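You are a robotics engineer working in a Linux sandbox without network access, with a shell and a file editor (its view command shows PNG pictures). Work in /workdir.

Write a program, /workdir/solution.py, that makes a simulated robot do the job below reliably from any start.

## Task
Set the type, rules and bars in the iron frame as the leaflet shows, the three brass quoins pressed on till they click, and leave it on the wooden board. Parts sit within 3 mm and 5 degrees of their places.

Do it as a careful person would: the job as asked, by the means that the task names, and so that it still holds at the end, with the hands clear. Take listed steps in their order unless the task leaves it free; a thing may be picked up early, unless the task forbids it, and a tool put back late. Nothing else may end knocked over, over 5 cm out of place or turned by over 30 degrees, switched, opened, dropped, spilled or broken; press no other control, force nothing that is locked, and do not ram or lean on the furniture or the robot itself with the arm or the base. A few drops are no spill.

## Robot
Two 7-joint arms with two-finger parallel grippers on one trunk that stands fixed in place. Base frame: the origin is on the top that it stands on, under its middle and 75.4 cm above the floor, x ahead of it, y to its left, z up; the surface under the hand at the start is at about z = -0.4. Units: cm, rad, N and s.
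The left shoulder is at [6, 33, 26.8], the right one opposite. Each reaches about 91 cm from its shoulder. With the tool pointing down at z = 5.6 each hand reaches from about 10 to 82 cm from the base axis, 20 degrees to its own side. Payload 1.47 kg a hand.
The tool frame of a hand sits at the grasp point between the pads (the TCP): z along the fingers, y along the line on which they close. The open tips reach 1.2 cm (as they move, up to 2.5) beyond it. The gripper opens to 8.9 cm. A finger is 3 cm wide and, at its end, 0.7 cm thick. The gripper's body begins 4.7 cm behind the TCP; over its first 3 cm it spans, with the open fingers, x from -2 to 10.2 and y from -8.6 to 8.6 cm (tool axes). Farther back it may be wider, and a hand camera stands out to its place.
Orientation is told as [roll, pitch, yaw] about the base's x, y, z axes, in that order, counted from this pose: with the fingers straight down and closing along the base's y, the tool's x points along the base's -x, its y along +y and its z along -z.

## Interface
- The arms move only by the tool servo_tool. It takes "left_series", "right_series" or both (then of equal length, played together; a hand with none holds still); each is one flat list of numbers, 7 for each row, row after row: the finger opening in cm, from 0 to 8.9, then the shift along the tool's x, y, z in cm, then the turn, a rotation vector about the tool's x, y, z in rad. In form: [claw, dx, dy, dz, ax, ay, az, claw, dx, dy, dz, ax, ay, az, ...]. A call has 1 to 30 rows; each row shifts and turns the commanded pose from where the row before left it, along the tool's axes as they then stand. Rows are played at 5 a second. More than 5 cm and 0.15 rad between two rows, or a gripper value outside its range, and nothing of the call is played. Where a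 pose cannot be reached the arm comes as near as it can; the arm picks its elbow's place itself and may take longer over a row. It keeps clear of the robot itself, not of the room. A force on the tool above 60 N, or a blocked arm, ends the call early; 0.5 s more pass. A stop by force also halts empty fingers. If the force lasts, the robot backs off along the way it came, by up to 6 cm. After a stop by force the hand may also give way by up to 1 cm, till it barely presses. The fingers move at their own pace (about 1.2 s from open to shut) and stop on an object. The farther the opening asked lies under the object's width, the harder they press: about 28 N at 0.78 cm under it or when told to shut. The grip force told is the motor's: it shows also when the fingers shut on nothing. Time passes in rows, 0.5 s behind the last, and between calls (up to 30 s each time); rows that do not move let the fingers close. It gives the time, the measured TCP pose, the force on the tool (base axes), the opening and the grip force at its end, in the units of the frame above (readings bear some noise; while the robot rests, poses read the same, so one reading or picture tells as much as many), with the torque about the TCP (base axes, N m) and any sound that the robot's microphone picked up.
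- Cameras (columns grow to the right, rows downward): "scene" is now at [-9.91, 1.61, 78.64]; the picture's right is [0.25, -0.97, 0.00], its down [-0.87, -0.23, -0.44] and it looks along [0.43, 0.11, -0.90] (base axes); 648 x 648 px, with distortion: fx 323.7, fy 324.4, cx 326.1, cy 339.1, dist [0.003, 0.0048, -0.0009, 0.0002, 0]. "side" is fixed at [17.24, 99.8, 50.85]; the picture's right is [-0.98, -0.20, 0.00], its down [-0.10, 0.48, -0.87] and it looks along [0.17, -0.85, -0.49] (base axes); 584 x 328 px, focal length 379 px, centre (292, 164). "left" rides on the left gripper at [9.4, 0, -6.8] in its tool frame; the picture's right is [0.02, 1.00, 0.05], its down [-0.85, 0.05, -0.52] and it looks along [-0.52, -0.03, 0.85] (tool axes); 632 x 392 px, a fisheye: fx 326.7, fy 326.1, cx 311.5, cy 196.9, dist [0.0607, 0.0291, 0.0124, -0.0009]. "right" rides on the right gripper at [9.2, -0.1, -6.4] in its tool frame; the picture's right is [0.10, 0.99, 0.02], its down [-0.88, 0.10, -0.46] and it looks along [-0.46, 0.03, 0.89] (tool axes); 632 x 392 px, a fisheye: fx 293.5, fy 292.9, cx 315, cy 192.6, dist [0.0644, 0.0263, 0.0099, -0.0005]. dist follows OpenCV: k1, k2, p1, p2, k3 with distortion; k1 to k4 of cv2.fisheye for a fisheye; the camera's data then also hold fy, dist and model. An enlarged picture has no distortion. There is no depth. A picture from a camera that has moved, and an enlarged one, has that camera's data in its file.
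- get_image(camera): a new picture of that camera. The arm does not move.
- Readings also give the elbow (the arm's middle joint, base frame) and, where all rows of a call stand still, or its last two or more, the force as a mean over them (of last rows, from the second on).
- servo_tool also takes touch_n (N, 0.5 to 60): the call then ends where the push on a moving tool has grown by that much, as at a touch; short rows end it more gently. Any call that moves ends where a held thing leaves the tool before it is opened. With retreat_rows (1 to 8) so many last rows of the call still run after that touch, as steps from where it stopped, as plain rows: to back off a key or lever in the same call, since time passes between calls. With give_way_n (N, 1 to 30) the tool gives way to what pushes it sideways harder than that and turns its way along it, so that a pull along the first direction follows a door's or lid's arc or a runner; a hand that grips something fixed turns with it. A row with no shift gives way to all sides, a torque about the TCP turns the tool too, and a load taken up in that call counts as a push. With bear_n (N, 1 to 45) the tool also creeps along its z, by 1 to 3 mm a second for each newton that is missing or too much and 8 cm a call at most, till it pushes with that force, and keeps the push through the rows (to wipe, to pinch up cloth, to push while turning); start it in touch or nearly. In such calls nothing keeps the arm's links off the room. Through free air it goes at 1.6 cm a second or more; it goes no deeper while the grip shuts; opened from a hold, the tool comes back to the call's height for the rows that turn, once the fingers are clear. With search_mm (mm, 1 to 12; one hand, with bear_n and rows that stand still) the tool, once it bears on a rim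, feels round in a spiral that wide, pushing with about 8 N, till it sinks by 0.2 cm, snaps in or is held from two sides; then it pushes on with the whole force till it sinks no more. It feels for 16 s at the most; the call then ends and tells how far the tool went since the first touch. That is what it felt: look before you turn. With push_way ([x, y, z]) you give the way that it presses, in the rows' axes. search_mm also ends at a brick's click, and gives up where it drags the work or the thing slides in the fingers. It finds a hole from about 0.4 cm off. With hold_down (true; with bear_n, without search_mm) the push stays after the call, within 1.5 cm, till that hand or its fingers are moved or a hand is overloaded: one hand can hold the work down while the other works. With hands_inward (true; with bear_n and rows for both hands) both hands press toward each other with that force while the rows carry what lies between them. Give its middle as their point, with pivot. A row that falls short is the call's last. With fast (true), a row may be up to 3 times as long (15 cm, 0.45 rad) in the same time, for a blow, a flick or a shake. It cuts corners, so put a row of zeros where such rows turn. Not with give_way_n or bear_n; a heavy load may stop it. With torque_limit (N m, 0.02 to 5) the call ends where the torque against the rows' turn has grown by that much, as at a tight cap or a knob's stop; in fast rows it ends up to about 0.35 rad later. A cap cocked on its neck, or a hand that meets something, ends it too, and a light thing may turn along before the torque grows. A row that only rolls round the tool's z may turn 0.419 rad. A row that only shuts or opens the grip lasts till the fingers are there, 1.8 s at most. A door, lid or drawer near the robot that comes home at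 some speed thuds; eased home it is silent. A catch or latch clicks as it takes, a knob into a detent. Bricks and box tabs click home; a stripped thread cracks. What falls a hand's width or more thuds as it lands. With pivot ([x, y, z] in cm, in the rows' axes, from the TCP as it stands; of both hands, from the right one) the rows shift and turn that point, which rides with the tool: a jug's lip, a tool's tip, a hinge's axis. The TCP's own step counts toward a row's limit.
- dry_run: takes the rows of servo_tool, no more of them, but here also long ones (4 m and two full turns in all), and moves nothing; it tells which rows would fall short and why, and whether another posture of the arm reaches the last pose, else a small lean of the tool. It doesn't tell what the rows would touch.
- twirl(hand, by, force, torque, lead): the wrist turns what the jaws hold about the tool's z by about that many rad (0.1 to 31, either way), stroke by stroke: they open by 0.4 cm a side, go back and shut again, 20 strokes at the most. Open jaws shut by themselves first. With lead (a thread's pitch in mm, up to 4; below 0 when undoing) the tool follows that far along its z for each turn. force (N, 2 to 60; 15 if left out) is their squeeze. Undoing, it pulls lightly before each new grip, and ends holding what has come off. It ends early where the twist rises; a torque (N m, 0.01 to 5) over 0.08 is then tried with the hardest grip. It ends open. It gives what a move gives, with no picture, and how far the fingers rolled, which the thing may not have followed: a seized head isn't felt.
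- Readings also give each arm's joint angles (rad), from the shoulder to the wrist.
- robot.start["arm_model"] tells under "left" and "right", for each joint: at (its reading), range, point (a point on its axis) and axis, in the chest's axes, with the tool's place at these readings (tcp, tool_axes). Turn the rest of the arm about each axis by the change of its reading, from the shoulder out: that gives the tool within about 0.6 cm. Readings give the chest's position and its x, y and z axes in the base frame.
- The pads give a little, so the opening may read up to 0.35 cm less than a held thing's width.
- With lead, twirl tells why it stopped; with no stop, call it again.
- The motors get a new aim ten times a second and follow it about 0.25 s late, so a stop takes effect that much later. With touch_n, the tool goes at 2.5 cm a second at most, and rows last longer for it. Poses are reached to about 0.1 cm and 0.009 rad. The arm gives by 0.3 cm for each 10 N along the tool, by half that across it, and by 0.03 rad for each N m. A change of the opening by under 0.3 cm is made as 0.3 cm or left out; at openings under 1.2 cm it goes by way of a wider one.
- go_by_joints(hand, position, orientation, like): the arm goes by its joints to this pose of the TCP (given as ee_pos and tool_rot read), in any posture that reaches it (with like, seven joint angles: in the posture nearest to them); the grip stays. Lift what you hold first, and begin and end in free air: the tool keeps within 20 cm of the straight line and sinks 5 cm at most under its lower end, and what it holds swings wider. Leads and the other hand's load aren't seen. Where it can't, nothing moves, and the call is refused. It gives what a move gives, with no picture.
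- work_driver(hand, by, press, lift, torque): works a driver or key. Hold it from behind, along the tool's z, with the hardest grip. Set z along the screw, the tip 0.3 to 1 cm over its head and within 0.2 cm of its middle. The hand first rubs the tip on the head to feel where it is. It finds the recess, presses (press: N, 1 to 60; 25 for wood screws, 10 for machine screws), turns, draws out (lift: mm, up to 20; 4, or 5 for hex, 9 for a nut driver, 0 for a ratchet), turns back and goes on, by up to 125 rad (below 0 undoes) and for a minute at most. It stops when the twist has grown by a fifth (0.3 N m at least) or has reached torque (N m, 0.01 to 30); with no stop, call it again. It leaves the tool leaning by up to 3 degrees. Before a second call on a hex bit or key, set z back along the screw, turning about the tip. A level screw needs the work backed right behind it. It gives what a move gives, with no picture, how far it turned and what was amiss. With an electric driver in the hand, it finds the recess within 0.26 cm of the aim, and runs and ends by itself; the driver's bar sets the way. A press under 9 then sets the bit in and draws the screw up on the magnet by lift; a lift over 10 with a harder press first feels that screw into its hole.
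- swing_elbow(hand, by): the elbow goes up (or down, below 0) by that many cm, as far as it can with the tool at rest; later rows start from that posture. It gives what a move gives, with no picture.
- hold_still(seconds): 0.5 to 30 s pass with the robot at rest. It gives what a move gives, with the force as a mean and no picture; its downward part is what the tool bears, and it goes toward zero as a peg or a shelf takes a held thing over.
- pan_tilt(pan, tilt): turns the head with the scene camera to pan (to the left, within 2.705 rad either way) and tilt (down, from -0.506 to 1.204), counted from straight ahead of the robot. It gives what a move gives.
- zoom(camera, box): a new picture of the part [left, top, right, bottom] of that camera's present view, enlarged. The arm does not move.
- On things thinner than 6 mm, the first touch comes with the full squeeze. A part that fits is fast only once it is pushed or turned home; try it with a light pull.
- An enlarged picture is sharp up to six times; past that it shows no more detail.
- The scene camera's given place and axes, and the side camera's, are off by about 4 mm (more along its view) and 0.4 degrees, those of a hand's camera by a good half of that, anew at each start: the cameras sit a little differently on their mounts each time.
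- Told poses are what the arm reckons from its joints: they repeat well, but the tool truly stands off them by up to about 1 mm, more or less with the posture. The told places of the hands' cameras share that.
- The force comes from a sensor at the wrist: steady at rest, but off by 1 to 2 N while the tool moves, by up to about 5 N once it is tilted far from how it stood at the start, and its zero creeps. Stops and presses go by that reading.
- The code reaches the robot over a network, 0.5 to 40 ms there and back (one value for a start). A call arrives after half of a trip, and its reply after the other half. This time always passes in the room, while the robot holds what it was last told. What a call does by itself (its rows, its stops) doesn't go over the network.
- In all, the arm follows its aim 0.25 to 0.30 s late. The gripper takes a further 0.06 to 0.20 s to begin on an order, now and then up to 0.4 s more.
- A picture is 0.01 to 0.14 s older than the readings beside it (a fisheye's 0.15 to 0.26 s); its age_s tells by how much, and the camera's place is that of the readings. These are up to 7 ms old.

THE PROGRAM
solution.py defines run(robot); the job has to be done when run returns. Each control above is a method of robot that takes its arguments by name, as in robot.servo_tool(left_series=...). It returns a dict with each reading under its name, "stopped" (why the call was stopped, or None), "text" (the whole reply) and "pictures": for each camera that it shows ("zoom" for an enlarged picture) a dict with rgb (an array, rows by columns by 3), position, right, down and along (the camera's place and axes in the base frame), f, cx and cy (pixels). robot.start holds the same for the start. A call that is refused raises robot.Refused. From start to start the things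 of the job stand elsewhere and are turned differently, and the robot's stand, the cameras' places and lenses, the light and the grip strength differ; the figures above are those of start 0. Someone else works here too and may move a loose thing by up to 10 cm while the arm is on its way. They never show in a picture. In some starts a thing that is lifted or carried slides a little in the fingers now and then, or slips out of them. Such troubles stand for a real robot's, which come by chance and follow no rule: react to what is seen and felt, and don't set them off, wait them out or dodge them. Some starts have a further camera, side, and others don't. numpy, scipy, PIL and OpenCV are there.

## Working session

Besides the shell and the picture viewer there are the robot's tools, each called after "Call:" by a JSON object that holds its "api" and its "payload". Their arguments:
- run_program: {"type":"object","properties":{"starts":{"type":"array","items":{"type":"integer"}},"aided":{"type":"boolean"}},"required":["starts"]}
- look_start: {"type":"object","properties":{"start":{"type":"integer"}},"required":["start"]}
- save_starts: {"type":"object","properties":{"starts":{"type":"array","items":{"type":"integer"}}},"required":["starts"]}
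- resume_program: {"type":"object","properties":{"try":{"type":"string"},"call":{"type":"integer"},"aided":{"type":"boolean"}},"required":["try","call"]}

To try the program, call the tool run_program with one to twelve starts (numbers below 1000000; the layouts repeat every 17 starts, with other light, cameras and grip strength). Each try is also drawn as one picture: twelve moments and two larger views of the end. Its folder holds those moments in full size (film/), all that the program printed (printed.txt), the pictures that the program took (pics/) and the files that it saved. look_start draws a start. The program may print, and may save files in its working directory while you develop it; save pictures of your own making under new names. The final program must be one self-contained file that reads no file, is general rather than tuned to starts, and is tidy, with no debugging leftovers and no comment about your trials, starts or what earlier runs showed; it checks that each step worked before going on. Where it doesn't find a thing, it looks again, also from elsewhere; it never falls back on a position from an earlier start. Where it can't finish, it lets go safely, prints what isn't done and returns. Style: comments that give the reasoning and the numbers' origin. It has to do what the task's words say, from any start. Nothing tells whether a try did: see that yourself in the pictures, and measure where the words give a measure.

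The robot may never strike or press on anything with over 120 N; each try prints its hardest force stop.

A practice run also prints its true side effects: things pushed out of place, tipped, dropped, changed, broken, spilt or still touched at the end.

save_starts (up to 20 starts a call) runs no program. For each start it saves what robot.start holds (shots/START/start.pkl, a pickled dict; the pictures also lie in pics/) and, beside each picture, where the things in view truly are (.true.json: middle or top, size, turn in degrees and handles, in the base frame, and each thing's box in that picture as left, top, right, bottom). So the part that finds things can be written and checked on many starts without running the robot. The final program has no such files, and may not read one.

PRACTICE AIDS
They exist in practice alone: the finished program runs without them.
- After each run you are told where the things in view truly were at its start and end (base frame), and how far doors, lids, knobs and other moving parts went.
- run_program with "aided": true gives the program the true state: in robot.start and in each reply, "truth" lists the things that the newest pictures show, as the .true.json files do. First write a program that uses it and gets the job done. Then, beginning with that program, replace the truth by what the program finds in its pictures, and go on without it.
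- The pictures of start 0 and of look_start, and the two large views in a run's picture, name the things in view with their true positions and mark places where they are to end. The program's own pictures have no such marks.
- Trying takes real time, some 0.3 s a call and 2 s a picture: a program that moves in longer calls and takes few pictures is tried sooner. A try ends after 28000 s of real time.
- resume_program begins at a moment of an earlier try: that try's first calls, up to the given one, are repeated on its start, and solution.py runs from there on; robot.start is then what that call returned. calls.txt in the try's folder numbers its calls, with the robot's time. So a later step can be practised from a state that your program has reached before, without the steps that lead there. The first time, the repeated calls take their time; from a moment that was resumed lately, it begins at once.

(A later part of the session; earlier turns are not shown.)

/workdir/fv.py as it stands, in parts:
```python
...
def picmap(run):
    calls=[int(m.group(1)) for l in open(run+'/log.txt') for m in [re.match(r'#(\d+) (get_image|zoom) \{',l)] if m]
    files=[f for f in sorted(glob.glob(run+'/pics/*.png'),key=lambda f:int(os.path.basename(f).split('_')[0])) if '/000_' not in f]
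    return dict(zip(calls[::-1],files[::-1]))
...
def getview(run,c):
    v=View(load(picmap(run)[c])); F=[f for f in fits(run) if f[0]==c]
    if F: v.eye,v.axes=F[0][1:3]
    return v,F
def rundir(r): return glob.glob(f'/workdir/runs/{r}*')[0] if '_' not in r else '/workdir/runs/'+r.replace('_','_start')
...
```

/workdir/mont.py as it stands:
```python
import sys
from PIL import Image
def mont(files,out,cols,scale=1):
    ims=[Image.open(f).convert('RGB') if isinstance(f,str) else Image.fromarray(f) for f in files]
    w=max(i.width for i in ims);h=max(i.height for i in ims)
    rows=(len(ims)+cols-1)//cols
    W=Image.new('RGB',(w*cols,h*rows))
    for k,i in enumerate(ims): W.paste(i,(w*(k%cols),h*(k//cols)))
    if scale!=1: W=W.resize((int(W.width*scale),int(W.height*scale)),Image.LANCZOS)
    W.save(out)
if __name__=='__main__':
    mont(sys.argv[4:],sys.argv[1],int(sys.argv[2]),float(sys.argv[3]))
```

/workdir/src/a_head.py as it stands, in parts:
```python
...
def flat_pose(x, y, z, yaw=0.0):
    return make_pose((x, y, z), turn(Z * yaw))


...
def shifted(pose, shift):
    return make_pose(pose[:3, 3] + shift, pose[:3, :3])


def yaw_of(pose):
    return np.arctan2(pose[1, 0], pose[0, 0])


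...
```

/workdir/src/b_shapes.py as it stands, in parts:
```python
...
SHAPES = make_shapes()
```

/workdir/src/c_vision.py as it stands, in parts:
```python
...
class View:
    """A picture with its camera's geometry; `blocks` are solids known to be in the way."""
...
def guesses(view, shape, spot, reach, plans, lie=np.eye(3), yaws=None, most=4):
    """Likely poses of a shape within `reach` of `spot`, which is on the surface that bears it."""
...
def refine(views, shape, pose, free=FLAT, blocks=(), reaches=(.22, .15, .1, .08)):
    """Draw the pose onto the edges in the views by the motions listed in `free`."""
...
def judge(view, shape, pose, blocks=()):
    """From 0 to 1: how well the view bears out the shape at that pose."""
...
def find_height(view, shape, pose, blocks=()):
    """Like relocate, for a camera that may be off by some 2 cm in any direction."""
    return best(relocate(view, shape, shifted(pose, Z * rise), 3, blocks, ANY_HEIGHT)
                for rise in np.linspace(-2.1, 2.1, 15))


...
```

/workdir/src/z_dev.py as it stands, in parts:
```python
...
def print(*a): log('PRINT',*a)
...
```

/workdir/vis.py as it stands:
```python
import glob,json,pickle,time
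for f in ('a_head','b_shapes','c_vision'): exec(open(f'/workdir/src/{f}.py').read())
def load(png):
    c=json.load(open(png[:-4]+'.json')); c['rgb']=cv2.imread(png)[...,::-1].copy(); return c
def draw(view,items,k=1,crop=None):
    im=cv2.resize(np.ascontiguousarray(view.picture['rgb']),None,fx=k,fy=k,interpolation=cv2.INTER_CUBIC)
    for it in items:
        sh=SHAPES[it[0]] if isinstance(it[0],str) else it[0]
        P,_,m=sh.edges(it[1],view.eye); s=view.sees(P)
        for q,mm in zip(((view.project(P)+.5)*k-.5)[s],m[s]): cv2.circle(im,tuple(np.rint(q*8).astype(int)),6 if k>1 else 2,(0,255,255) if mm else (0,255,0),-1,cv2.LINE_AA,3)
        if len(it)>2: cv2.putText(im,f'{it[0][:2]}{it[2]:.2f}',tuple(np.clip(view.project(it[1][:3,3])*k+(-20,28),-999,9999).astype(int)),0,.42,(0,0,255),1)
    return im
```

```bash
cd /workdir; echo 102; grep dry_run runs/014_start102/log.txt | grep -v "every row" | head -3 | cut -c1-420; echo 115; sed -n '/^#2[4-9] /,/calibrate/p' runs/014_start115/log.txt | grep -E "^#[0-9]+ [0-9]" | head -9 | cut -c1-260; echo 108;  grep -B8 -m1 PRINT runs/014_start108/log.txt | cut -c1-150; echo 114; grep -B4 PRINT runs/014_start114/log.txt | cut -c1-230
```

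```text
102
115
#26 53.0 L [30.44, 53.57, 26.13] [0, 0, 130] F [0.0, 0.0, -0.1] w 8.9 0.1 J [0.5, -0.9, -0.9]  
#27 57.8 R [26.02, 0.76, 16.95] [0, 0, -37] F [-0.1, 0.0, 0.2] w 8.9 0.1 J [1.2, -0.1, -1.4]  
#29 60.6 R [28.07, -0.18, 5.56] [0, 0, -37] F [-0.1, 0.3, 0.1] w 2.05 0.1 J [1.1, -0.2, -1.5]  
#30 63.6 R [28.11, -0.13, 2.86] [0, 0, -37] F [-0.2, 0.0, 0.4] w 2.05 0.1 J [1.1, -0.1, -1.6] {'touch_n': 3} ["stopped in row 13 (right hand): the force on the tool changed by as much as was asked; the commanded pose now lies on the row's line, as far along as
#31 64.6 R [27.94, -0.19, 7.54] [0, 0, -37] F [0.1, 0.0, 0.2] w 2.05 0.0 J [1.1, -0.1, -1.5]  
#32 67.6 R [32.01, 2.29, 11.87] [0, 0, -91] F [-0.4, -0.1, 0.0] w 8.83 0.1 J [1.1, -0.1, -0.6]  
#34 71.2 R [30.55, 3.79, 8.84] [0, 0, 179] F [0.1, 0.3, 0.0] w 8.83 0.1 J [1.1, -0.1, 1.0]  
#36 73.0 R [30.4, -5.21, 15.82] [0, 0, 179] F [0.0, 0.0, 0.0] w 8.83 0.0 J [1.1, -0.3, 0.9]  
#38 76.3 R [24.96, -2.57, 11.83] [0, 0, 89] F [-0.2, -0.1, 0.0] w 8.83 0.1 J [1.0, 0.0, 2.6]  
108
#229 366.9 R [31.44, -10.13, 3.66] [0, 0, -104] F [-0.2, 0.3, 0.5] w 0.81 25.8 J [2.3, -1.6, -0.2]  
#230 370.4 R [26.79, 11.29, 7.57] [0, 0, -105] F [-0.2, 0.2, 0.0] w 0.81 25.9 J [3.1, -1.7, 0.6]  
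#231 get_image {'camera': 'right'} 
    relocate frame (25.74 10.63 0.55 y-105.2 t0) 0.75 d0.03 0.1s
    INHAND 0.7 0.67
    carry slid [0.06 0.   0.08] 0.0 0.4s
#232 371.9 R [26.31, 11.58, 7.38] [0, 0, -105] F [-0.4, 0.1, 0.1] w 0.81 25.6 J [3.1, -1.6, 0.6]  ['right hand out of reach, approached as far as the 
#233 372.9 R [26.35, 11.59, 6.79] [0, 0, -105] F [-0.4, 0.1, 0.1] w 0.81 25.6 J [3.1, -1.6, 0.7] {'touch_n': 3.5} ['right hand out of reach, approache
PRINT the rule did not come down to the frame's floor
114
    choose_grasp right h-36 tilt-14 w3.3 o4.22 (43.65 2.50 0.79 y54.4 t0) 0.1s
#96 173.7 R [43.37, 2.75, 4.03] [0, -14, -36] F [0.4, -0.1, 0.2] w 4.25 0.2 J [1.5, -0.7, -1.7] {'touch_n': 3.5} 
#97 175.6 R [43.37, 2.75, 4.04] [0, -14, -36] F [0.3, 0.0, 0.3] w 3.28 27.1 J [1.5, -0.7, -1.7]  
#98 177.3 R [37.39, 2.5, 8.01] [0, -14, -32] F [0.7, 0.0, 0.1] w 2.54 0.0 J [1.7, -0.8, -1.6]  ['stopped in row 6 (right hand): the held thing left the tool; the commanded pose is now the measured one']
PRINT the N did not come along
--
    relocate frame (28.69 -4.55 0.77 y-89.1 t0) 0.77 d0.14 0.1s
    relocate O (32.81 -8.90 1.27 y91.0 t0) 0.88 d0.18 0.0s
    GAPS O [1.82 0.1 ] 0.1
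#209 331.4 L [33.01, -7.59, 7.81] [11, 0, 1] F [0.3, -0.5, 0.5] w 8.89 0.0 J [3.1, -1.6, -1.3]  ['left hand out of reach, approached as far as the arm can: row 2 (row 2: joint 1 at its end (1 is at the shoulder); short by 0.7 cm a
PRINT the finger did not get behind the O
--
#233 get_image {'camera': 'right'} 
    relocate O (33.01 -8.87 1.29 y90.4 t0) 0.79 d0.07 0.0s
    choose_grasp right h0 tilt0 w3.2 o3.69 (33.01 -8.87 1.29 y90.5 t0) 0.1s
#234 374.4 R [32.94, -8.82, 4.83] [0, 0, 0] F [-0.5, -0.3, 1.0] w 3.67 0.1 J [2.3, -1.6, -1.8] {'touch_n': 3.5} ["stopped in row 7 (right hand): the force on the tool changed by as much as was asked; the commanded pose now lies on
PRINT the fingers met something on the way down to the O
--
    relocate frame (28.86 -4.58 0.77 y-89.3 t0) 0.71 d0.03 0.1s
    relocate star (32.91 -11.60 1.27 y90.4 t0) 0.84 d0.16 0.0s
    GAPS star [1.82 0.19] -0.3
#294 467.3 L [33.17, -9.91, 8.1] [6, 0, 1] F [-0.1, -0.2, 0.2] w 8.89 0.0 J [3.1, -1.6, -1.3]  ['left hand out of reach, approached as far as the arm can: row 1 (row 1: joint 1 at its end (1 is at the shoulder); short by 1.1 cm an
PRINT the finger did not get behind the star
```

```bash
cd /workdir && cat > /tmp/a.py <<'E'
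import sys; sys.path.insert(0,'/workdir')
from fv import *
ims=[]
for r,c in (('014_103',69),('014_104',56),('014_115',35),('014_115',39)):
    v,F=getview(rundir(r),c); ims.append(draw(v,[(f[3],f[5] if f[5] is not None else f[4],f[6]) for f in F],1))
v,F=getview(rundir('014_102'),7); ims.append(cv2.resize(v.picture['rgb'][120:320,320:640],None,fx=1.95,fy=1.95,interpolation=cv2.INTER_CUBIC))
v,F=getview(rundir('014_103'),143); ims.append(cv2.resize(v.picture['rgb'][160:360,320:640],None,fx=1.95,fy=1.95,interpolation=cv2.INTER_CUBIC))
mont(ims,'v/a.png',2)
E
python3 /tmp/a.py; grep -m1 survey runs/014_start102/log.txt | grep -o -E "(rule|bar)\([^)]*\)" | tr '\n' ' '; echo; sed -n '/^#5[7-9] /,/PRINT/p' runs/014_start103/log.txt | head -32 | cut -c1-110; tail -42 runs/014_start104/log.txt | head -16 | cut -c1-110
```

```text
rule(30.37 -8.53 0.55 y80.3 t0) rule(34.53 -8.67 0.55 y74.9 t0) bar(27.85 -9.47 0.55 y79.4 t0) rule(36.62 -11.34 0.55 y77.3 t0) bar(31.60 -24.23 0.55 y8.6 t0) 
#57 get_image {'camera': 'right'} 
    relocate frame (27.19 -17.60 -0.09 y-90.8 t0) 0.65 d0.04 0.1s
    INHAND 0.68 0.75
    carry slid [-0.01  0.    0.09] 0.0 0.4s
#58 131.9 R [32.21, -16.36, 6.58] [0, 0, 89] F [-0.1, -0.2, -0.2] w 0.8 27.9 J [0.6, 0.0, 2.1]  
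#59 134.6 R [32.25, -16.36, 3.55] [0, 0, 89] F [0.1, 0.0, 0.6] w 0.8 28.4 J [0.6, 0.0, 2.1] {'touch_n': 3.5} [
#60 135.7 R [32.24, -16.01, 3.65] [0, 0, 89] F [-0.2, -0.3, -0.2] w 0.8 27.6 J [0.6, 0.0, 2.2] {'touch_n': 3.5
#61 136.6 R [32.23, -16.01, 3.63] [0, 0, 89] F [-0.2, -0.3, 0.0] w 1.2 0.0 J [0.6, 0.0, 2.1]  
#62 138.0 R [32.24, -16.0, 7.14] [0, 0, 89] F [-0.2, -0.1, -0.2] w 1.2 0.1 J [0.6, 0.0, 2.1]  
#63 139.5 R [35.43, -16.06, 6.91] [-18, 0, 89] F [-0.1, -0.3, -0.2] w 8.88 0.1 J [0.3, 0.3, 2.6]  
#64 get_image {'camera': 'right'} 
    relocate frame (27.17 -17.58 -0.09 y-90.7 t0) 0.64 d0.03 0.1s
    relocate rule (32.22 -15.97 0.41 y89.3 t0) 0.72 d0.03 0.0s
    GAPS rule [0.03 1.62] 0.0
#65 140.8 R [35.44, -15.96, 5.89] [-18, 0, 89] F [0.0, 0.1, 0.1] w 8.88 0.1 J [0.2, 0.3, 2.7]  
#66 142.3 R [35.45, -15.94, 3.43] [-18, 0, 89] F [-0.1, -0.2, 0.1] w 8.88 0.0 J [0.0, 0.4, 3.0] {'touch_n': 3.
#67 143.9 R [36.43, -15.96, 3.4] [-17, 0, 89] F [-1.5, -0.2, 1.8] w 8.88 0.6 J [-0.0, 0.4, 3.0] {'touch_n': 3.
#68 145.6 R [36.12, -16.03, 6.87] [-18, 0, 89] F [-0.2, -0.4, -0.2] w 8.88 0.2 J [0.2, 0.3, 2.6]  
#69 get_image {'camera': 'right'} 
    relocate frame (27.20 -17.56 -0.09 y-90.9 t0) 0.59 d0.04 0.1s
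    relocate rule (33.01 -16.01 0.41 y89.0 t0) 0.17 d0.07 0.0s
    relocate rule (34.10 -16.03 0.41 y89.2 t0) 0.48 d1.15 0.0s
PRINT the rule is not where it was put
#54 117.1 R [35.03, -2.93, 8.05] [0, 0, 103] F [-0.1, 0.1, 0.2] w 1.22 0.1 J [1.3, -0.5, 2.1]  
#55 118.7 R [38.21, -2.52, 7.88] [-18, 0, 103] F [0.1, 0.1, -0.2] w 8.9 0.0 J [1.3, -0.5, 2.5]  
#56 get_image {'camera': 'right'} 
    relocate frame (30.69 -6.15 0.84 y-76.8 t0) 0.53 d0.09 0.1s
Traceback (most recent call last):
  File "solution.py", line 1459, in run
    try: _run(Spy(robot))
         ~~~~^^^^^^^^^^^^
  File "solution.py", line 1392, in run
    job.set_part(place)
    ~~~~~~~~~~~~^^^^^^^
  File "solution.py", line 1454, in _set_part
    return _sp(s,*a)
  File "solution.py", line 1373, in set_part
    self.slide_home(grasp.arm, part, place)
    ~~~~~~~~~~~~~~~^^^^^^^^^^^^^^^^^^^^^^^^
```

View /workdir/v/a.png

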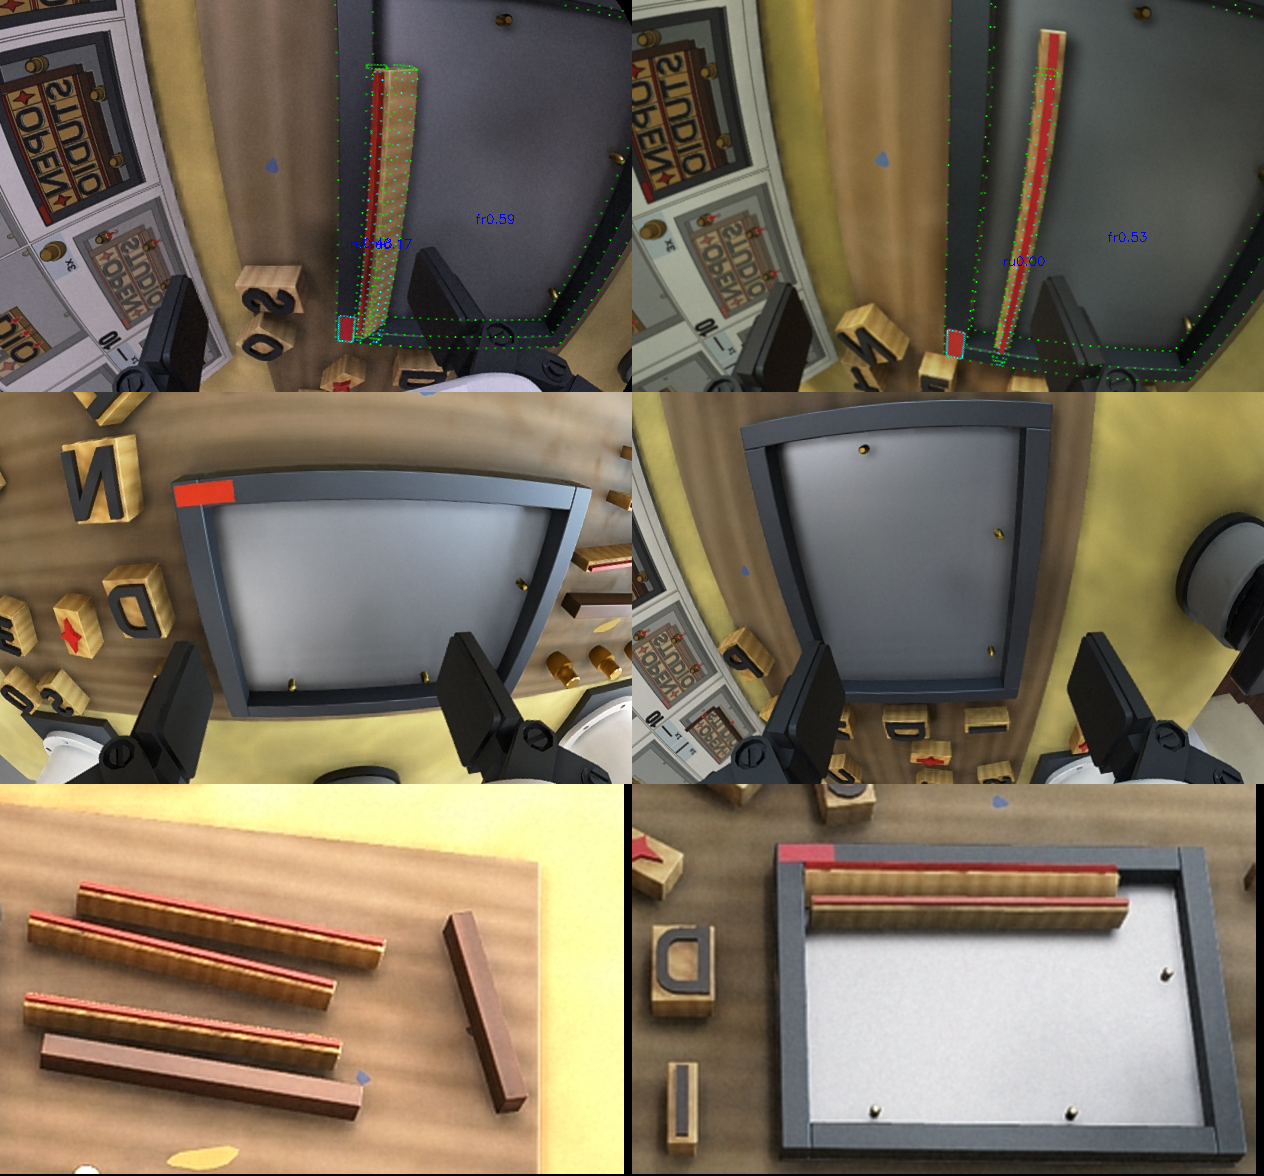

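```bash
cd /workdir && sed -n '/===== rule/,/^#54/p' runs/014_start104/log.txt | grep -v -E "dry_run|get_image|choose" | cut -c1-100; cat > /tmp/a.py <<'E'
import sys; sys.path.insert(0,'/workdir')
from fv import *
P=lambda p:'(%.2f %.2f %.2f y%.1f)'%(*p[:3,3],np.degrees(yaw_of(p)))
sh=SHAPES['frame']; T=flat_pose(28,-.6,-.12,np.radians(-91))
for c in (28,33,35,37,39):
    v=View(load(picmap(rundir('014_115'))[c])); p,s=find_height(v,sh,T); print(c,P(p),round(s,2))
v,F=getview(rundir('014_103'),69); sh=SHAPES['rule']; p=F[1][4]
for d in np.arange(0,1.2,.1):
    q=refine([v],sh,shifted(p,X*d)); print(round(d,1),P(q),round(judge(v,sh,q),2),end=';')
print([P(g) for g in guesses(v,sh,p[:3,3],2,{},p[:3,:3],np.arange(-3,4)*.03,most=8)])
E
python3 /tmp/a.py
```

```text
===== rule
#42 101.8 R [38.96, -23.95, 9.89] [0, 0, 109] F [-0.1, 0.1, 0.2] w 1.82 0.1 J [0.9, -0.7, 1.7]  
    relocate rule (38.96 -24.10 0.84 y108.9 t0) 0.59 d0.19 0.0s
    relocate rule (41.98 -23.37 0.84 y104.6 t0) 0.50 d0.13 0.0s
    relocate long bar (35.72 -26.93 0.84 y109.8 t0) 0.60 d0.15 0.0s
#44 103.1 R [39.01, -24.13, 6.88] [0, 0, 109] F [0.1, 0.1, 0.2] w 1.82 0.0 J [1.0, -0.7, 1.6]  
    relocate rule (38.96 -24.10 0.84 y108.9 t0) 0.58 d0.01 0.0s
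    relocate long bar (35.73 -26.97 0.84 y109.7 t0) 0.68 d0.04 0.0s
#46 105.2 R [38.98, -24.06, 3.98] [0, 0, 109] F [0.0, 0.2, 0.3] w 1.82 0.0 J [1.0, -0.7, 1.5] {'touc
#47 106.6 R [38.95, -24.08, 3.95] [0, 0, 109] F [-0.2, 0.3, 1.0] w 0.8 27.5 J [1.0, -0.7, 1.5]  
#48 109.7 R [36.24, -4.04, 7.87] [0, 0, 103] F [0.0, -0.1, 0.0] w 0.8 28.3 J [1.2, -0.4, 2.1]  
    relocate frame (30.65 -6.07 0.84 y-76.6 t0) 0.63 d0.24 0.1s
    INHAND 0.61 0.68
    carry slid [0.3  0.   0.08] 0.0 0.4s
#50 110.9 R [35.18, -3.32, 7.48] [0, 0, 103] F [0.1, 0.2, 0.1] w 0.8 28.3 J [1.2, -0.4, 2.1]  
#51 113.7 R [35.15, -3.32, 4.48] [0, 0, 103] F [0.2, -0.1, 0.5] w 0.8 27.8 J [1.2, -0.4, 2.0] {'touc
#52 114.8 R [35.07, -2.99, 4.55] [0, 0, 103] F [-0.1, -0.1, -0.1] w 0.8 28.3 J [1.2, -0.4, 2.0] {'to
#53 115.8 R [35.07, -3.0, 4.55] [0, 0, 103] F [0.0, -0.1, 0.0] w 1.22 0.1 J [1.2, -0.4, 2.0]  
#54 117.1 R [35.03, -2.93, 8.05] [0, 0, 103] F [-0.1, 0.1, 0.2] w 1.22 0.1 J [1.3, -0.5, 2.1]  
28 (28.02 -0.15 -0.49 y-90.8) 0.83
33 (28.25 -0.33 -0.53 y-90.7) 0.79
35 (28.18 -0.93 -0.40 y-90.6) 0.76
37 (28.21 -0.95 -0.56 y-90.6) 0.84
39 (27.60 -0.78 -0.43 y-90.5) 0.45
0.0 (33.01 -16.01 0.41 y89.0) 0.17;0.1 (33.03 -16.01 0.41 y88.8) 0.17;0.2 (33.17 -15.98 0.41 y89.3) 0.14;0.3 (33.36 -16.00 0.41 y88.8) 0.2;0.4 (33.42 -16.00 0.41 y89.2) 0.22;0.5 (33.42 -16.00 0.41 y89.2) 0.23;0.6 (33.45 -16.01 0.41 y89.5) 0.2;0.7 (33.63 -16.01 0.41 y89.2) 0.21;0.8 (33.91 -16.02 0.41 y89.1) 0.29;0.9 (33.96 -16.02 0.41 y88.5) 0.31;1.0 (34.09 -16.02 0.41 y89.1) 0.43;1.1 (34.10 -16.02 0.41 y89.1) 0.47;['(34.08 -16.11 0.41 y89.3)', '(34.08 -15.36 0.41 y89.3)', '(34.08 -17.98 0.41 y91.0)']
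```

```bash
cd /workdir && cat > solution.py <<'E'
import numpy as np
from scipy.spatial.transform import Rotation as Ro
def run(robot):
    R=Ro.from_euler('xyz',robot.start['right_tool_rot']).as_matrix()@np.diag([-1,1,-1])
    for k in range(4):
        robot.zoom(camera='right',box=[280,170,500,390])
        r=robot.servo_tool(right_series=[float(v) for v in [8.9,*(np.array([.15,0,0])@R),0,0,0]]*2+[8.9,0,0,0,0,0,0],touch_n=3.5)
        print(r['right_ee_pos'],r['right_wrist_force'],r['right_joint angles'])
    robot.servo_tool(right_series=[8.9,0,0,-4,0,0,0]*3)
    for by in (10,10):
        r=robot.swing_elbow(hand='right',by=by); print(r['clock'],r['right_ee_pos'],r['right_joint angles'],r['right_elbow'],r['text'].split('\n')[-1][:150])
E
```

```text
(no output)
```

Call:
{"api": "resume_program", "payload": {"try": "014_start103", "call": 66}}

```text
start 103: the program ran to its end; ended at 151 s after 11 calls; force stops 0; side effects: none; picture: runs/015_start103/film.png
truly, at the start (base frame, cm): iron frame middle [27.2, -17.5, 0.9], turned -91.0 degrees; wooden board top [29.1, -17.5, -1.0], turned -91.0 degrees; wooden rule middle [37.3, -37.1, 1.0], turned 83.0 degrees; star ornament middle [35.3, 0.6, 1.0], turned -30.0 degrees; wood letter n middle [38.0, 8.9, 1.0], turned -166.0 degrees; wood letter e middle [3.0, 17.1, 0.2], turned -134.0 degrees; wood letter p middle [28.8, 11.6, 1.0], turned 16.0 degrees; wood letter o middle [41.6, -4.3, 1.0], turned -39.0 degrees; star ornament middle [21.3, 4.6, 1.0], turned -54.0 degrees; wooden rule middle [34.3, -39.2, 1.0], turned 89.0 degrees; wood letter o middle [38.4, 15.2, 1.0], turned 150.0 degrees; wood letter i middle [21.3, -1.6, 1.0], turned -91.0 degrees; wood letter d middle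 [28.8, -1.7, 1.0], turned -91.0 degrees; wood letter u middle [11.1, 9.3, 0.2], turned 12.0 degrees; wood letter t middle [26.5, 16.8, 1.0], turned -79.0 degrees; wood letter s middle [40.2, -10.3, 1.0], turned 98.0 degrees
truly, at the end (base frame, cm): iron frame middle [27.2, -17.5, 0.9], turned -91.0 degrees; wooden board top [29.1, -17.5, -1.0], turned -91.0 degrees; wooden rule middle [33.0, -15.9, 1.5], turned 89.0 degrees; star ornament middle [35.3, 0.6, 1.0], turned -30.0 degrees; wood letter n middle [38.0, 8.9, 1.0], turned -166.0 degrees; wood letter e middle [3.0, 17.1, 0.2], turned -134.0 degrees; wood letter p middle [28.8, 11.6, 1.0], turned 16.0 degrees; wood letter o middle [41.6, -4.3, 1.0], turned -39.0 degrees; star ornament middle [21.3, 4.6, 1.0], turned -54.0 degrees; wooden rule middle [34.3, -39.2, 1.0], turned 89.0 degrees; wood letter o middle [38.4, 15.2, 1.0], turned 150.0 degrees; wood letter i middle [21.3, -1.6, 1.0], turned -91.0 degrees; wood letter d middle [28.8, -1.7, 1.0], turned -91.0 degrees; wood letter u middle [11.1, 9.3, 0.2], turned 12.0 degrees; wood letter t middle [26.5, 16.8, 1.0], turned -79.0 degrees; wood letter s middle [40.2, -10.3, 1.0], turned 98.0 degrees
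[35.63, -15.98, 3.38] [-0.1, -0.2, -0.1] [0.002, -0.031, 0.422, 2.822, -1.049, 0.136, 3.035]
[36.03, -15.97, 3.37] [-0.1, -0.2, -0.1] [-0.002, -0.021, 0.419, 2.812, -1.052, 0.138, 3.033]
[36.23, -16.07, 3.39] [-0.1, -0.2, -0.1] [-0.005, -0.016, 0.415, 2.806, -1.056, 0.138, 3.028]
[36.54, -16.05, 3.39] [-0.3, -0.1, -0.1] [-0.007, -0.007, 0.414, 2.798, -1.058, 0.14, 3.025]
149.8 [32.95, -15.99, 14.79] [0.543, -0.597, 0.117, 2.901, -0.218, 0.602, 2.395] [-4.69, -38.7, 53.99] head pan, tilt: [0.0, 1.15]
150.7 [32.95, -15.99, 14.79] [0.543, -0.597, 0.117, 2.901, -0.218, 0.602, 2.395] [-4.69, -38.7, 53.99] head pan, tilt: [0.0, 1.15]
```

```bash
cd /workdir && cat > /tmp/a.py <<'E'
import sys; sys.path.insert(0,'/workdir')
from fv import *
ims=[]
for r,c in (('014_104',43),('014_104',49)):
    v,F=getview(rundir(r),c); ims.append(draw(v,[(f[3],f[5] if f[5] is not None else f[4],f[6]) for f in F],1))
z=[cv2.resize(cv2.imread(f)[...,::-1],(316,316)) for f in sorted(glob.glob('runs/015*/pics/*zoom.png'))[-4:]]
mont([np.hstack(ims),np.hstack(z)],'v/a.png',1)
E
python3 /tmp/a.py
```

```text
(no output)
```

View /workdir/v/a.png

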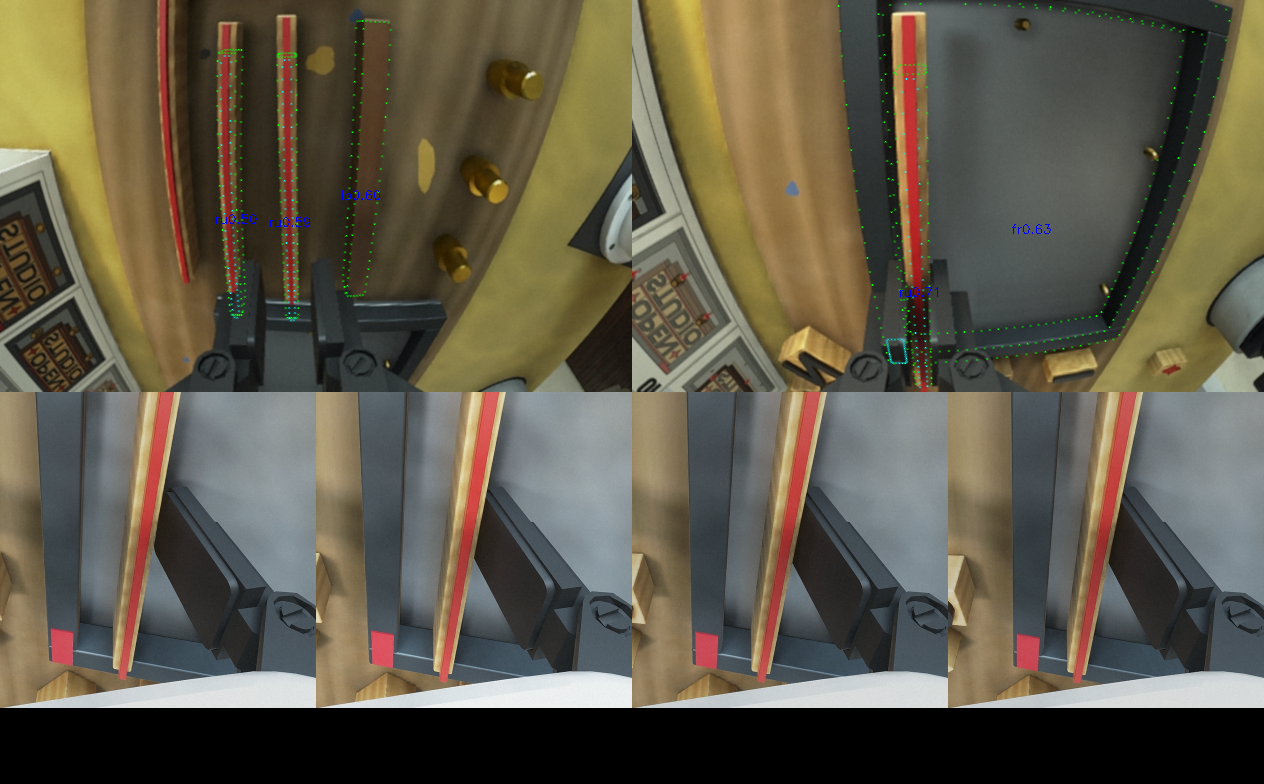

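```bash
cd /workdir && ls && wc -l src/* && cat src/a_head.py src/b_shapes.py
```

```text
__pycache__
b.sh
calib3.npy
cands.pkl
dev0.py
ed.py
fc.py
fv.py
m2.py
m3.py
m4.py
meas.py
mont.py
pics
runs
shots
solution.py
src
start0
t1.py
t2.py
t3.py
t4.py
t5.py
t6.py
tr.py
truths.py
v
vis.py
  105 src/a_head.py
  157 src/b_shapes.py
  324 src/c_vision.py
  233 src/d_arm.py
  271 src/e_bench.py
  311 src/f_job.py
   60 src/z_dev.py
 1461 total
"""Set the letterpress forme "OPEN STUDIO" in the iron frame and lock it with the quoins.

Every part is found by matching the edges of its solid model in the pictures.
A finger needs room beside the part that it holds, so a part is set down a
finger's thickness short of its place and then slid home towards the frame's red
corner, which squares it up against its neighbours.  Lengths are in cm, angles
in rad, forces in N; a pose is a 4 x 4 matrix in the robot's base frame.
"""
import itertools
import re
from collections import Counter, namedtuple

import cv2
import numpy as np
from scipy import fft
from scipy.spatial.transform import Rotation

PI = np.pi
X, Y, Z = np.eye(3)


# ---------------------------------------------------------------- geometry

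def turn(vector):
    """The rotation matrix of a rotation vector."""
    return cv2.Rodrigues(np.asarray(vector, float))[0]


def make_pose(position=(0, 0, 0), axes=np.eye(3)):
    pose = np.eye(4)
    pose[:3, :3], pose[:3, 3] = axes, position
    return pose


def flat_pose(x, y, z, yaw=0.0):
    return make_pose((x, y, z), turn(Z * yaw))


def inverse(pose):
    return make_pose(-pose[:3, 3] @ pose[:3, :3], pose[:3, :3].T)


def apply(pose, points):
    return np.asarray(points, float) @ pose[:3, :3].T + pose[:3, 3]


def shifted(pose, shift):
    return make_pose(pose[:3, 3] + shift, pose[:3, :3])


def yaw_of(pose):
    return np.arctan2(pose[1, 0], pose[0, 0])


def wrap(angle, period=2 * PI):
    return (angle + period / 2) % period - period / 2


def mismatch(one, two):
    """The distance and the angle between two poses."""
    return (np.linalg.norm(one[:3, 3] - two[:3, 3]),
            Rotation.from_matrix(one[:3, :3].T @ two[:3, :3]).magnitude())


def unit(vectors):
    return vectors / np.maximum(np.linalg.norm(vectors, axis=-1, keepdims=True), 1e-9)


class Box:
    """A solid block between the corners `low` and `high`, given in the axes of `pose`."""

    def __init__(self, pose, low, high):
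        low, high = np.array(low, float), np.array(high, float)
        self.axes = pose[:3, :3]
        self.middle = apply(pose, (low + high) / 2)
        self.half = abs(high - low) / 2
        self.foot, self.top = self.middle[2] + np.array([-1, 1]) * (abs(self.axes[2]) @ self.half)

    def corners(self):
        signs = np.array(list(itertools.product((-1, 1), repeat=3)))
        return self.middle + (signs * self.half) @ self.axes.T

    def gap(self, other):
        """The clearance along the face normal that parts the two best; below 0 they overlap."""
        ways = np.hstack([self.axes, other.axes]).T
        spans = abs(ways @ self.axes) @ self.half + abs(ways @ other.axes) @ other.half
        return (abs(ways @ (other.middle - self.middle)) - spans).max()

    def distance(self, points):
        outside = abs((points - self.middle) @ self.axes) - self.half
        return np.linalg.norm(np.maximum(outside, 0), axis=-1)

    def hides(self, eye, points):
        """Which sight lines pass through the block before they reach their points."""
        start = (eye - self.middle) @ self.axes
        rays = (points - eye) @ self.axes + 1e-9
        one, two = (-self.half - start) / rays, (self.half - start) / rays
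        enter, leave = np.minimum(one, two).max(-1), np.maximum(one, two).min(-1)
        return (enter < leave) & (enter < 1) & (enter > 0)


def least_gap(boxes, others):
    return min((a.gap(b) for a in boxes for b in others), default=99.0)


# ---------------------------------------------------------------- the kit
# Sizes of the kit's parts, measured on them and on the leaflet's view from above.
# A part's own origin is the middle of its foot.

BODY, TYPE_HIGH, LINE = 2.0, 2.33, 4.2      # a block's height, that with its relief, its length
FRAME_SIZE, WALL, BED = (22.2, 16.9, 2.0), 1.4, 0.5     # BED: thickness of the frame's floor
BOARD_HALF, BOARD_THICK = np.array([41, 15]), 0.9
CORNER = np.array([WALL - FRAME_SIZE[0] / 2, FRAME_SIZE[1] / 2 - WALL])    # inside the red mark
PINS = [(-6.44, -6.04), (3.16, -6.04), (8.66, 1.61)]
PIN_RADIUS, PIN_HIGH = 0.23, 0.95
QUOIN_PROFILE = [(0.75, 0.0), (0.98, 0.95), (0.98, 1.68), (0.68, 1.68), (0.68, 3.1)]  # radius, z


def rounded(x, y, r, quarters):
    """Corner arcs of radius r of the rectangle +-x, +-y; quarter 0 is the upper right one."""
    points = []
    for q in quarters:
        sx, sy = ((1, 1), (-1, 1), (-1, -1), (1, -1))[q]
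        points += [(sx * (x - r) + r * np.cos(a), sy * (y - r) + r * np.sin(a))
                   for a in (q + np.linspace(0, 1, 5)) * PI / 2]
    return points


def with_half_turn(points):
    return points + [(-x, -y) for x, y in points]


def rectangle(x, y):
    return with_half_turn([(x, -y), (x, y)])


# Block width and the outlines of the mirrored relief, which lies to the left of each outline.
TYPE = {
    "star": (2.1, [with_half_turn([(.85, 0), (.32, .34), (0, 1.5), (-.32, .34)])]),
    "N": (3.3, [with_half_turn([(-1.45, 1.8), (-1.45, -1.8), (-.73, -1.8), (.83, .65),
                                (.83, -1.8)])]),
    "E": (2.5, [[(-1.05, 1.8), (-1.05, 1.18), (.43, 1.18), (.43, .31), (-.74, .31), (-.74, -.31),
                 (.43, -.31), (.43, -1.18), (-1.05, -1.18), (-1.05, -1.8), (1.05, -1.8),
                 (1.05, 1.8)]]),
    "P": (2.8, [[(1.2, 1.8), (-.1, 1.8), (-.75, 1.6), (-1.2, 1.02), (-1.2, .27), (-.75, -.32),
                 (-.1, -.53), (.58, -.53), (.58, -1.8), (1.2, -1.8)],
                [(.58, 1.18), (.58, .09), (-.05, .09), (-.4, .22), (-.58, .48), (-.58, .8),
                 (-.4, 1.06), (-.05, 1.18)]]),
    "O": (3.2, [rounded(1.4, 1.8, 1.17, (0, 1, 2, 3)),
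                rounded(.78, 1.18, .55, (0, 1, 2, 3))[::-1]]),
    "I": (1.4, [rectangle(.32, 1.8)]),
    "D": (3.1, [rounded(1.35, 1.8, 1.17, (1, 2)) + [(1.35, -1.8), (1.35, 1.8)],
                (rounded(.73, 1.18, .55, (1, 2)) + [(.73, -1.18), (.73, 1.18)])[::-1]]),
    "U": (3.0, [[(-.68, 1.8), (-1.3, 1.8)] + rounded(1.3, 1.8, 1.17, (2, 3))
                + [(1.3, 1.8), (.68, 1.8)] + rounded(.68, 1.18, .55, (2, 3))[::-1]]),
    "T": (2.75, [[(1.18, 1.8), (-1.18, 1.8), (-1.18, 1.18), (-.31, 1.18), (-.31, -1.8),
                  (.31, -1.8), (.31, 1.18), (1.18, 1.18)]]),
    "S": (2.55, [with_half_turn([(.69, 1.59), (.02, 1.8), (-.61, 1.63), (-1, 1.2), (-1.07, .95),
                                 (-.48, .77), (-.28, 1.11), (0, 1.18), (.29, 1.09), (.45, .87),
                                 (.44, .65), (.13, .45), (-.67, .13), (-1.06, -.41),
                                 (-1.06, -1.07)])]),
}


class Shape:
    """A solid, as points along its edges.

    Each point has the normals of the two faces that meet there and shows when the
    number of those that face the camera lies in its range.  `marked` points outline
    the relief, whose `ink` ("dark" or "red") tells which way the colour changes.
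    """

    def __init__(self, size, stuff, ink=None, period=PI):
        self.size, self.stuff, self.ink = np.array(size, float), stuff, ink
        self.period = period        # the turn after which it looks the same; 0 if it is round
        self.rows = []

    def line(self, a, b, one, two, facing=(1, 2), marked=False, count=None):
        a, b = np.array(a, float), np.array(b, float)
        # Short edges get more than their share of points: they alone tell where a bar ends.
        count = count or int(np.clip(np.linalg.norm(b - a) / 0.45, 6, 24))
        for share in (np.arange(count) + 0.5) / count:
            self.rows.append([*(a + (b - a) * share), *unit(b - a), *one, *two, *facing, marked])

    def sides(self, outline):
        corners = np.c_[outline, np.zeros(len(outline))]
        for a, b in zip(corners, np.roll(corners, -1, 0)):
            yield a, b, np.cross(unit(b - a), Z)

    def block(self, high):
        for a, b, out in self.sides(rectangle(*self.size[:2] / 2)):
            self.line(a + Z * high, b + Z * high, Z, out)
            self.line(a, b, -Z, out)
            self.line(b, b + Z * high, out, unit(b - a), facing=(1, 1), count=3)
        return self

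    def relief(self, outlines, low, high):
        # Where the relief's flank shows, its colour ends at the foot, elsewhere at the top.
        for a, b, out in itertools.chain(*map(self.sides, outlines)):
            count = int(np.clip(round(np.linalg.norm(b - a) / 0.22), 1, 30))
            self.line(a + Z * high, b + Z * high, Z, -out, (2, 2), True, count)
            self.line(a + Z * low, b + Z * low, Z, out, (2, 2), True, count)
        return self

    def finish(self):
        self.rows = np.array(self.rows)
        return self

    def edges(self, pose, eye):
        """The edge points that face the eye: places, directions, and which are marked."""
        sight = apply(inverse(pose), eye) - self.rows[:, :3]
        facing = sum((sight * self.rows[:, k:k + 3]).sum(1) > 0 for k in (6, 9))
        rows = self.rows[(facing >= self.rows[:, 12]) & (facing <= self.rows[:, 13])]
        return apply(pose, rows[:, :3]), rows[:, 3:6] @ pose[:3, :3].T, rows[:, 14] > 0

    def box(self, pose, grow=0.0):
        return Box(pose, self.size * (-.5, -.5, 0) - grow, self.size * (.5, .5, 1) + grow)


def frame_shape():
    shape = Shape(FRAME_SIZE, "iron", "red", 2 * PI).block(FRAME_SIZE[2])
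    top = Z * FRAME_SIZE[2]
    for a, b, out in shape.sides(rectangle(*abs(CORNER))):
        shape.line(a + top, b + top, Z, Z)
        shape.line(a + Z * BED, b + Z * BED, Z, -out, facing=(2, 2))
    mark = np.array(rectangle(1.45, 0.52)) + (-9.6, 7.75)
    return shape.relief([mark], top[2], top[2]).finish()


def quoin_shape(facets=24):
    radius, high = np.max(QUOIN_PROFILE, 0)
    shape = Shape((2 * radius, 2 * radius, high), "brass", period=0)
    for k in range(facets):
        before, out, after = (turn(Z * 2 * PI * (k + d) / facets) @ X for d in (-.5, 0, .5))
        along = np.cross(Z, out) * 0.05
        for (r0, z0), (r1, z1) in zip(QUOIN_PROFILE, QUOIN_PROFILE[1:]):
            if z1 > z0:
                slope = Z * (r0 - r1) / (z1 - z0)
                shape.line(out * r0 + Z * z0, out * r1 + Z * z1, before + slope, after + slope,
                           facing=(1, 1), count=4)
        # The knob hides the far side of the lower rims.
        for (r, z), face in zip(QUOIN_PROFILE[::2], (out - 0.3 * Z, out + 0.15 * Z, Z)):
            shape.line(out * r + Z * z - along, out * r + Z * z + along, face, face, count=1)
    return shape.finish()


def make_shapes():
    shapes = {"frame": frame_shape(), "quoin": quoin_shape()}
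    for name, (width, outlines) in TYPE.items():
        shape = Shape((width, LINE, TYPE_HIGH), "wood", "red" if name == "star" else "dark",
                      PI if name in ("star", "N", "O", "I", "S") else 2 * PI)
        shapes[name] = shape.block(BODY).relief(outlines, BODY, TYPE_HIGH).finish()
    rule = Shape((16.0, 0.8, TYPE_HIGH), "wood", "red").block(BODY)
    shapes["rule"] = rule.relief([rectangle(7.88, 0.18)], BODY, TYPE_HIGH).finish()
    for name, length in (("long bar", 16.0), ("short bar", 10.8)):
        shapes[name] = Shape((length, 1.2, 1.7), "hardwood").block(1.7).finish()
    return shapes


SHAPES = make_shapes()
```

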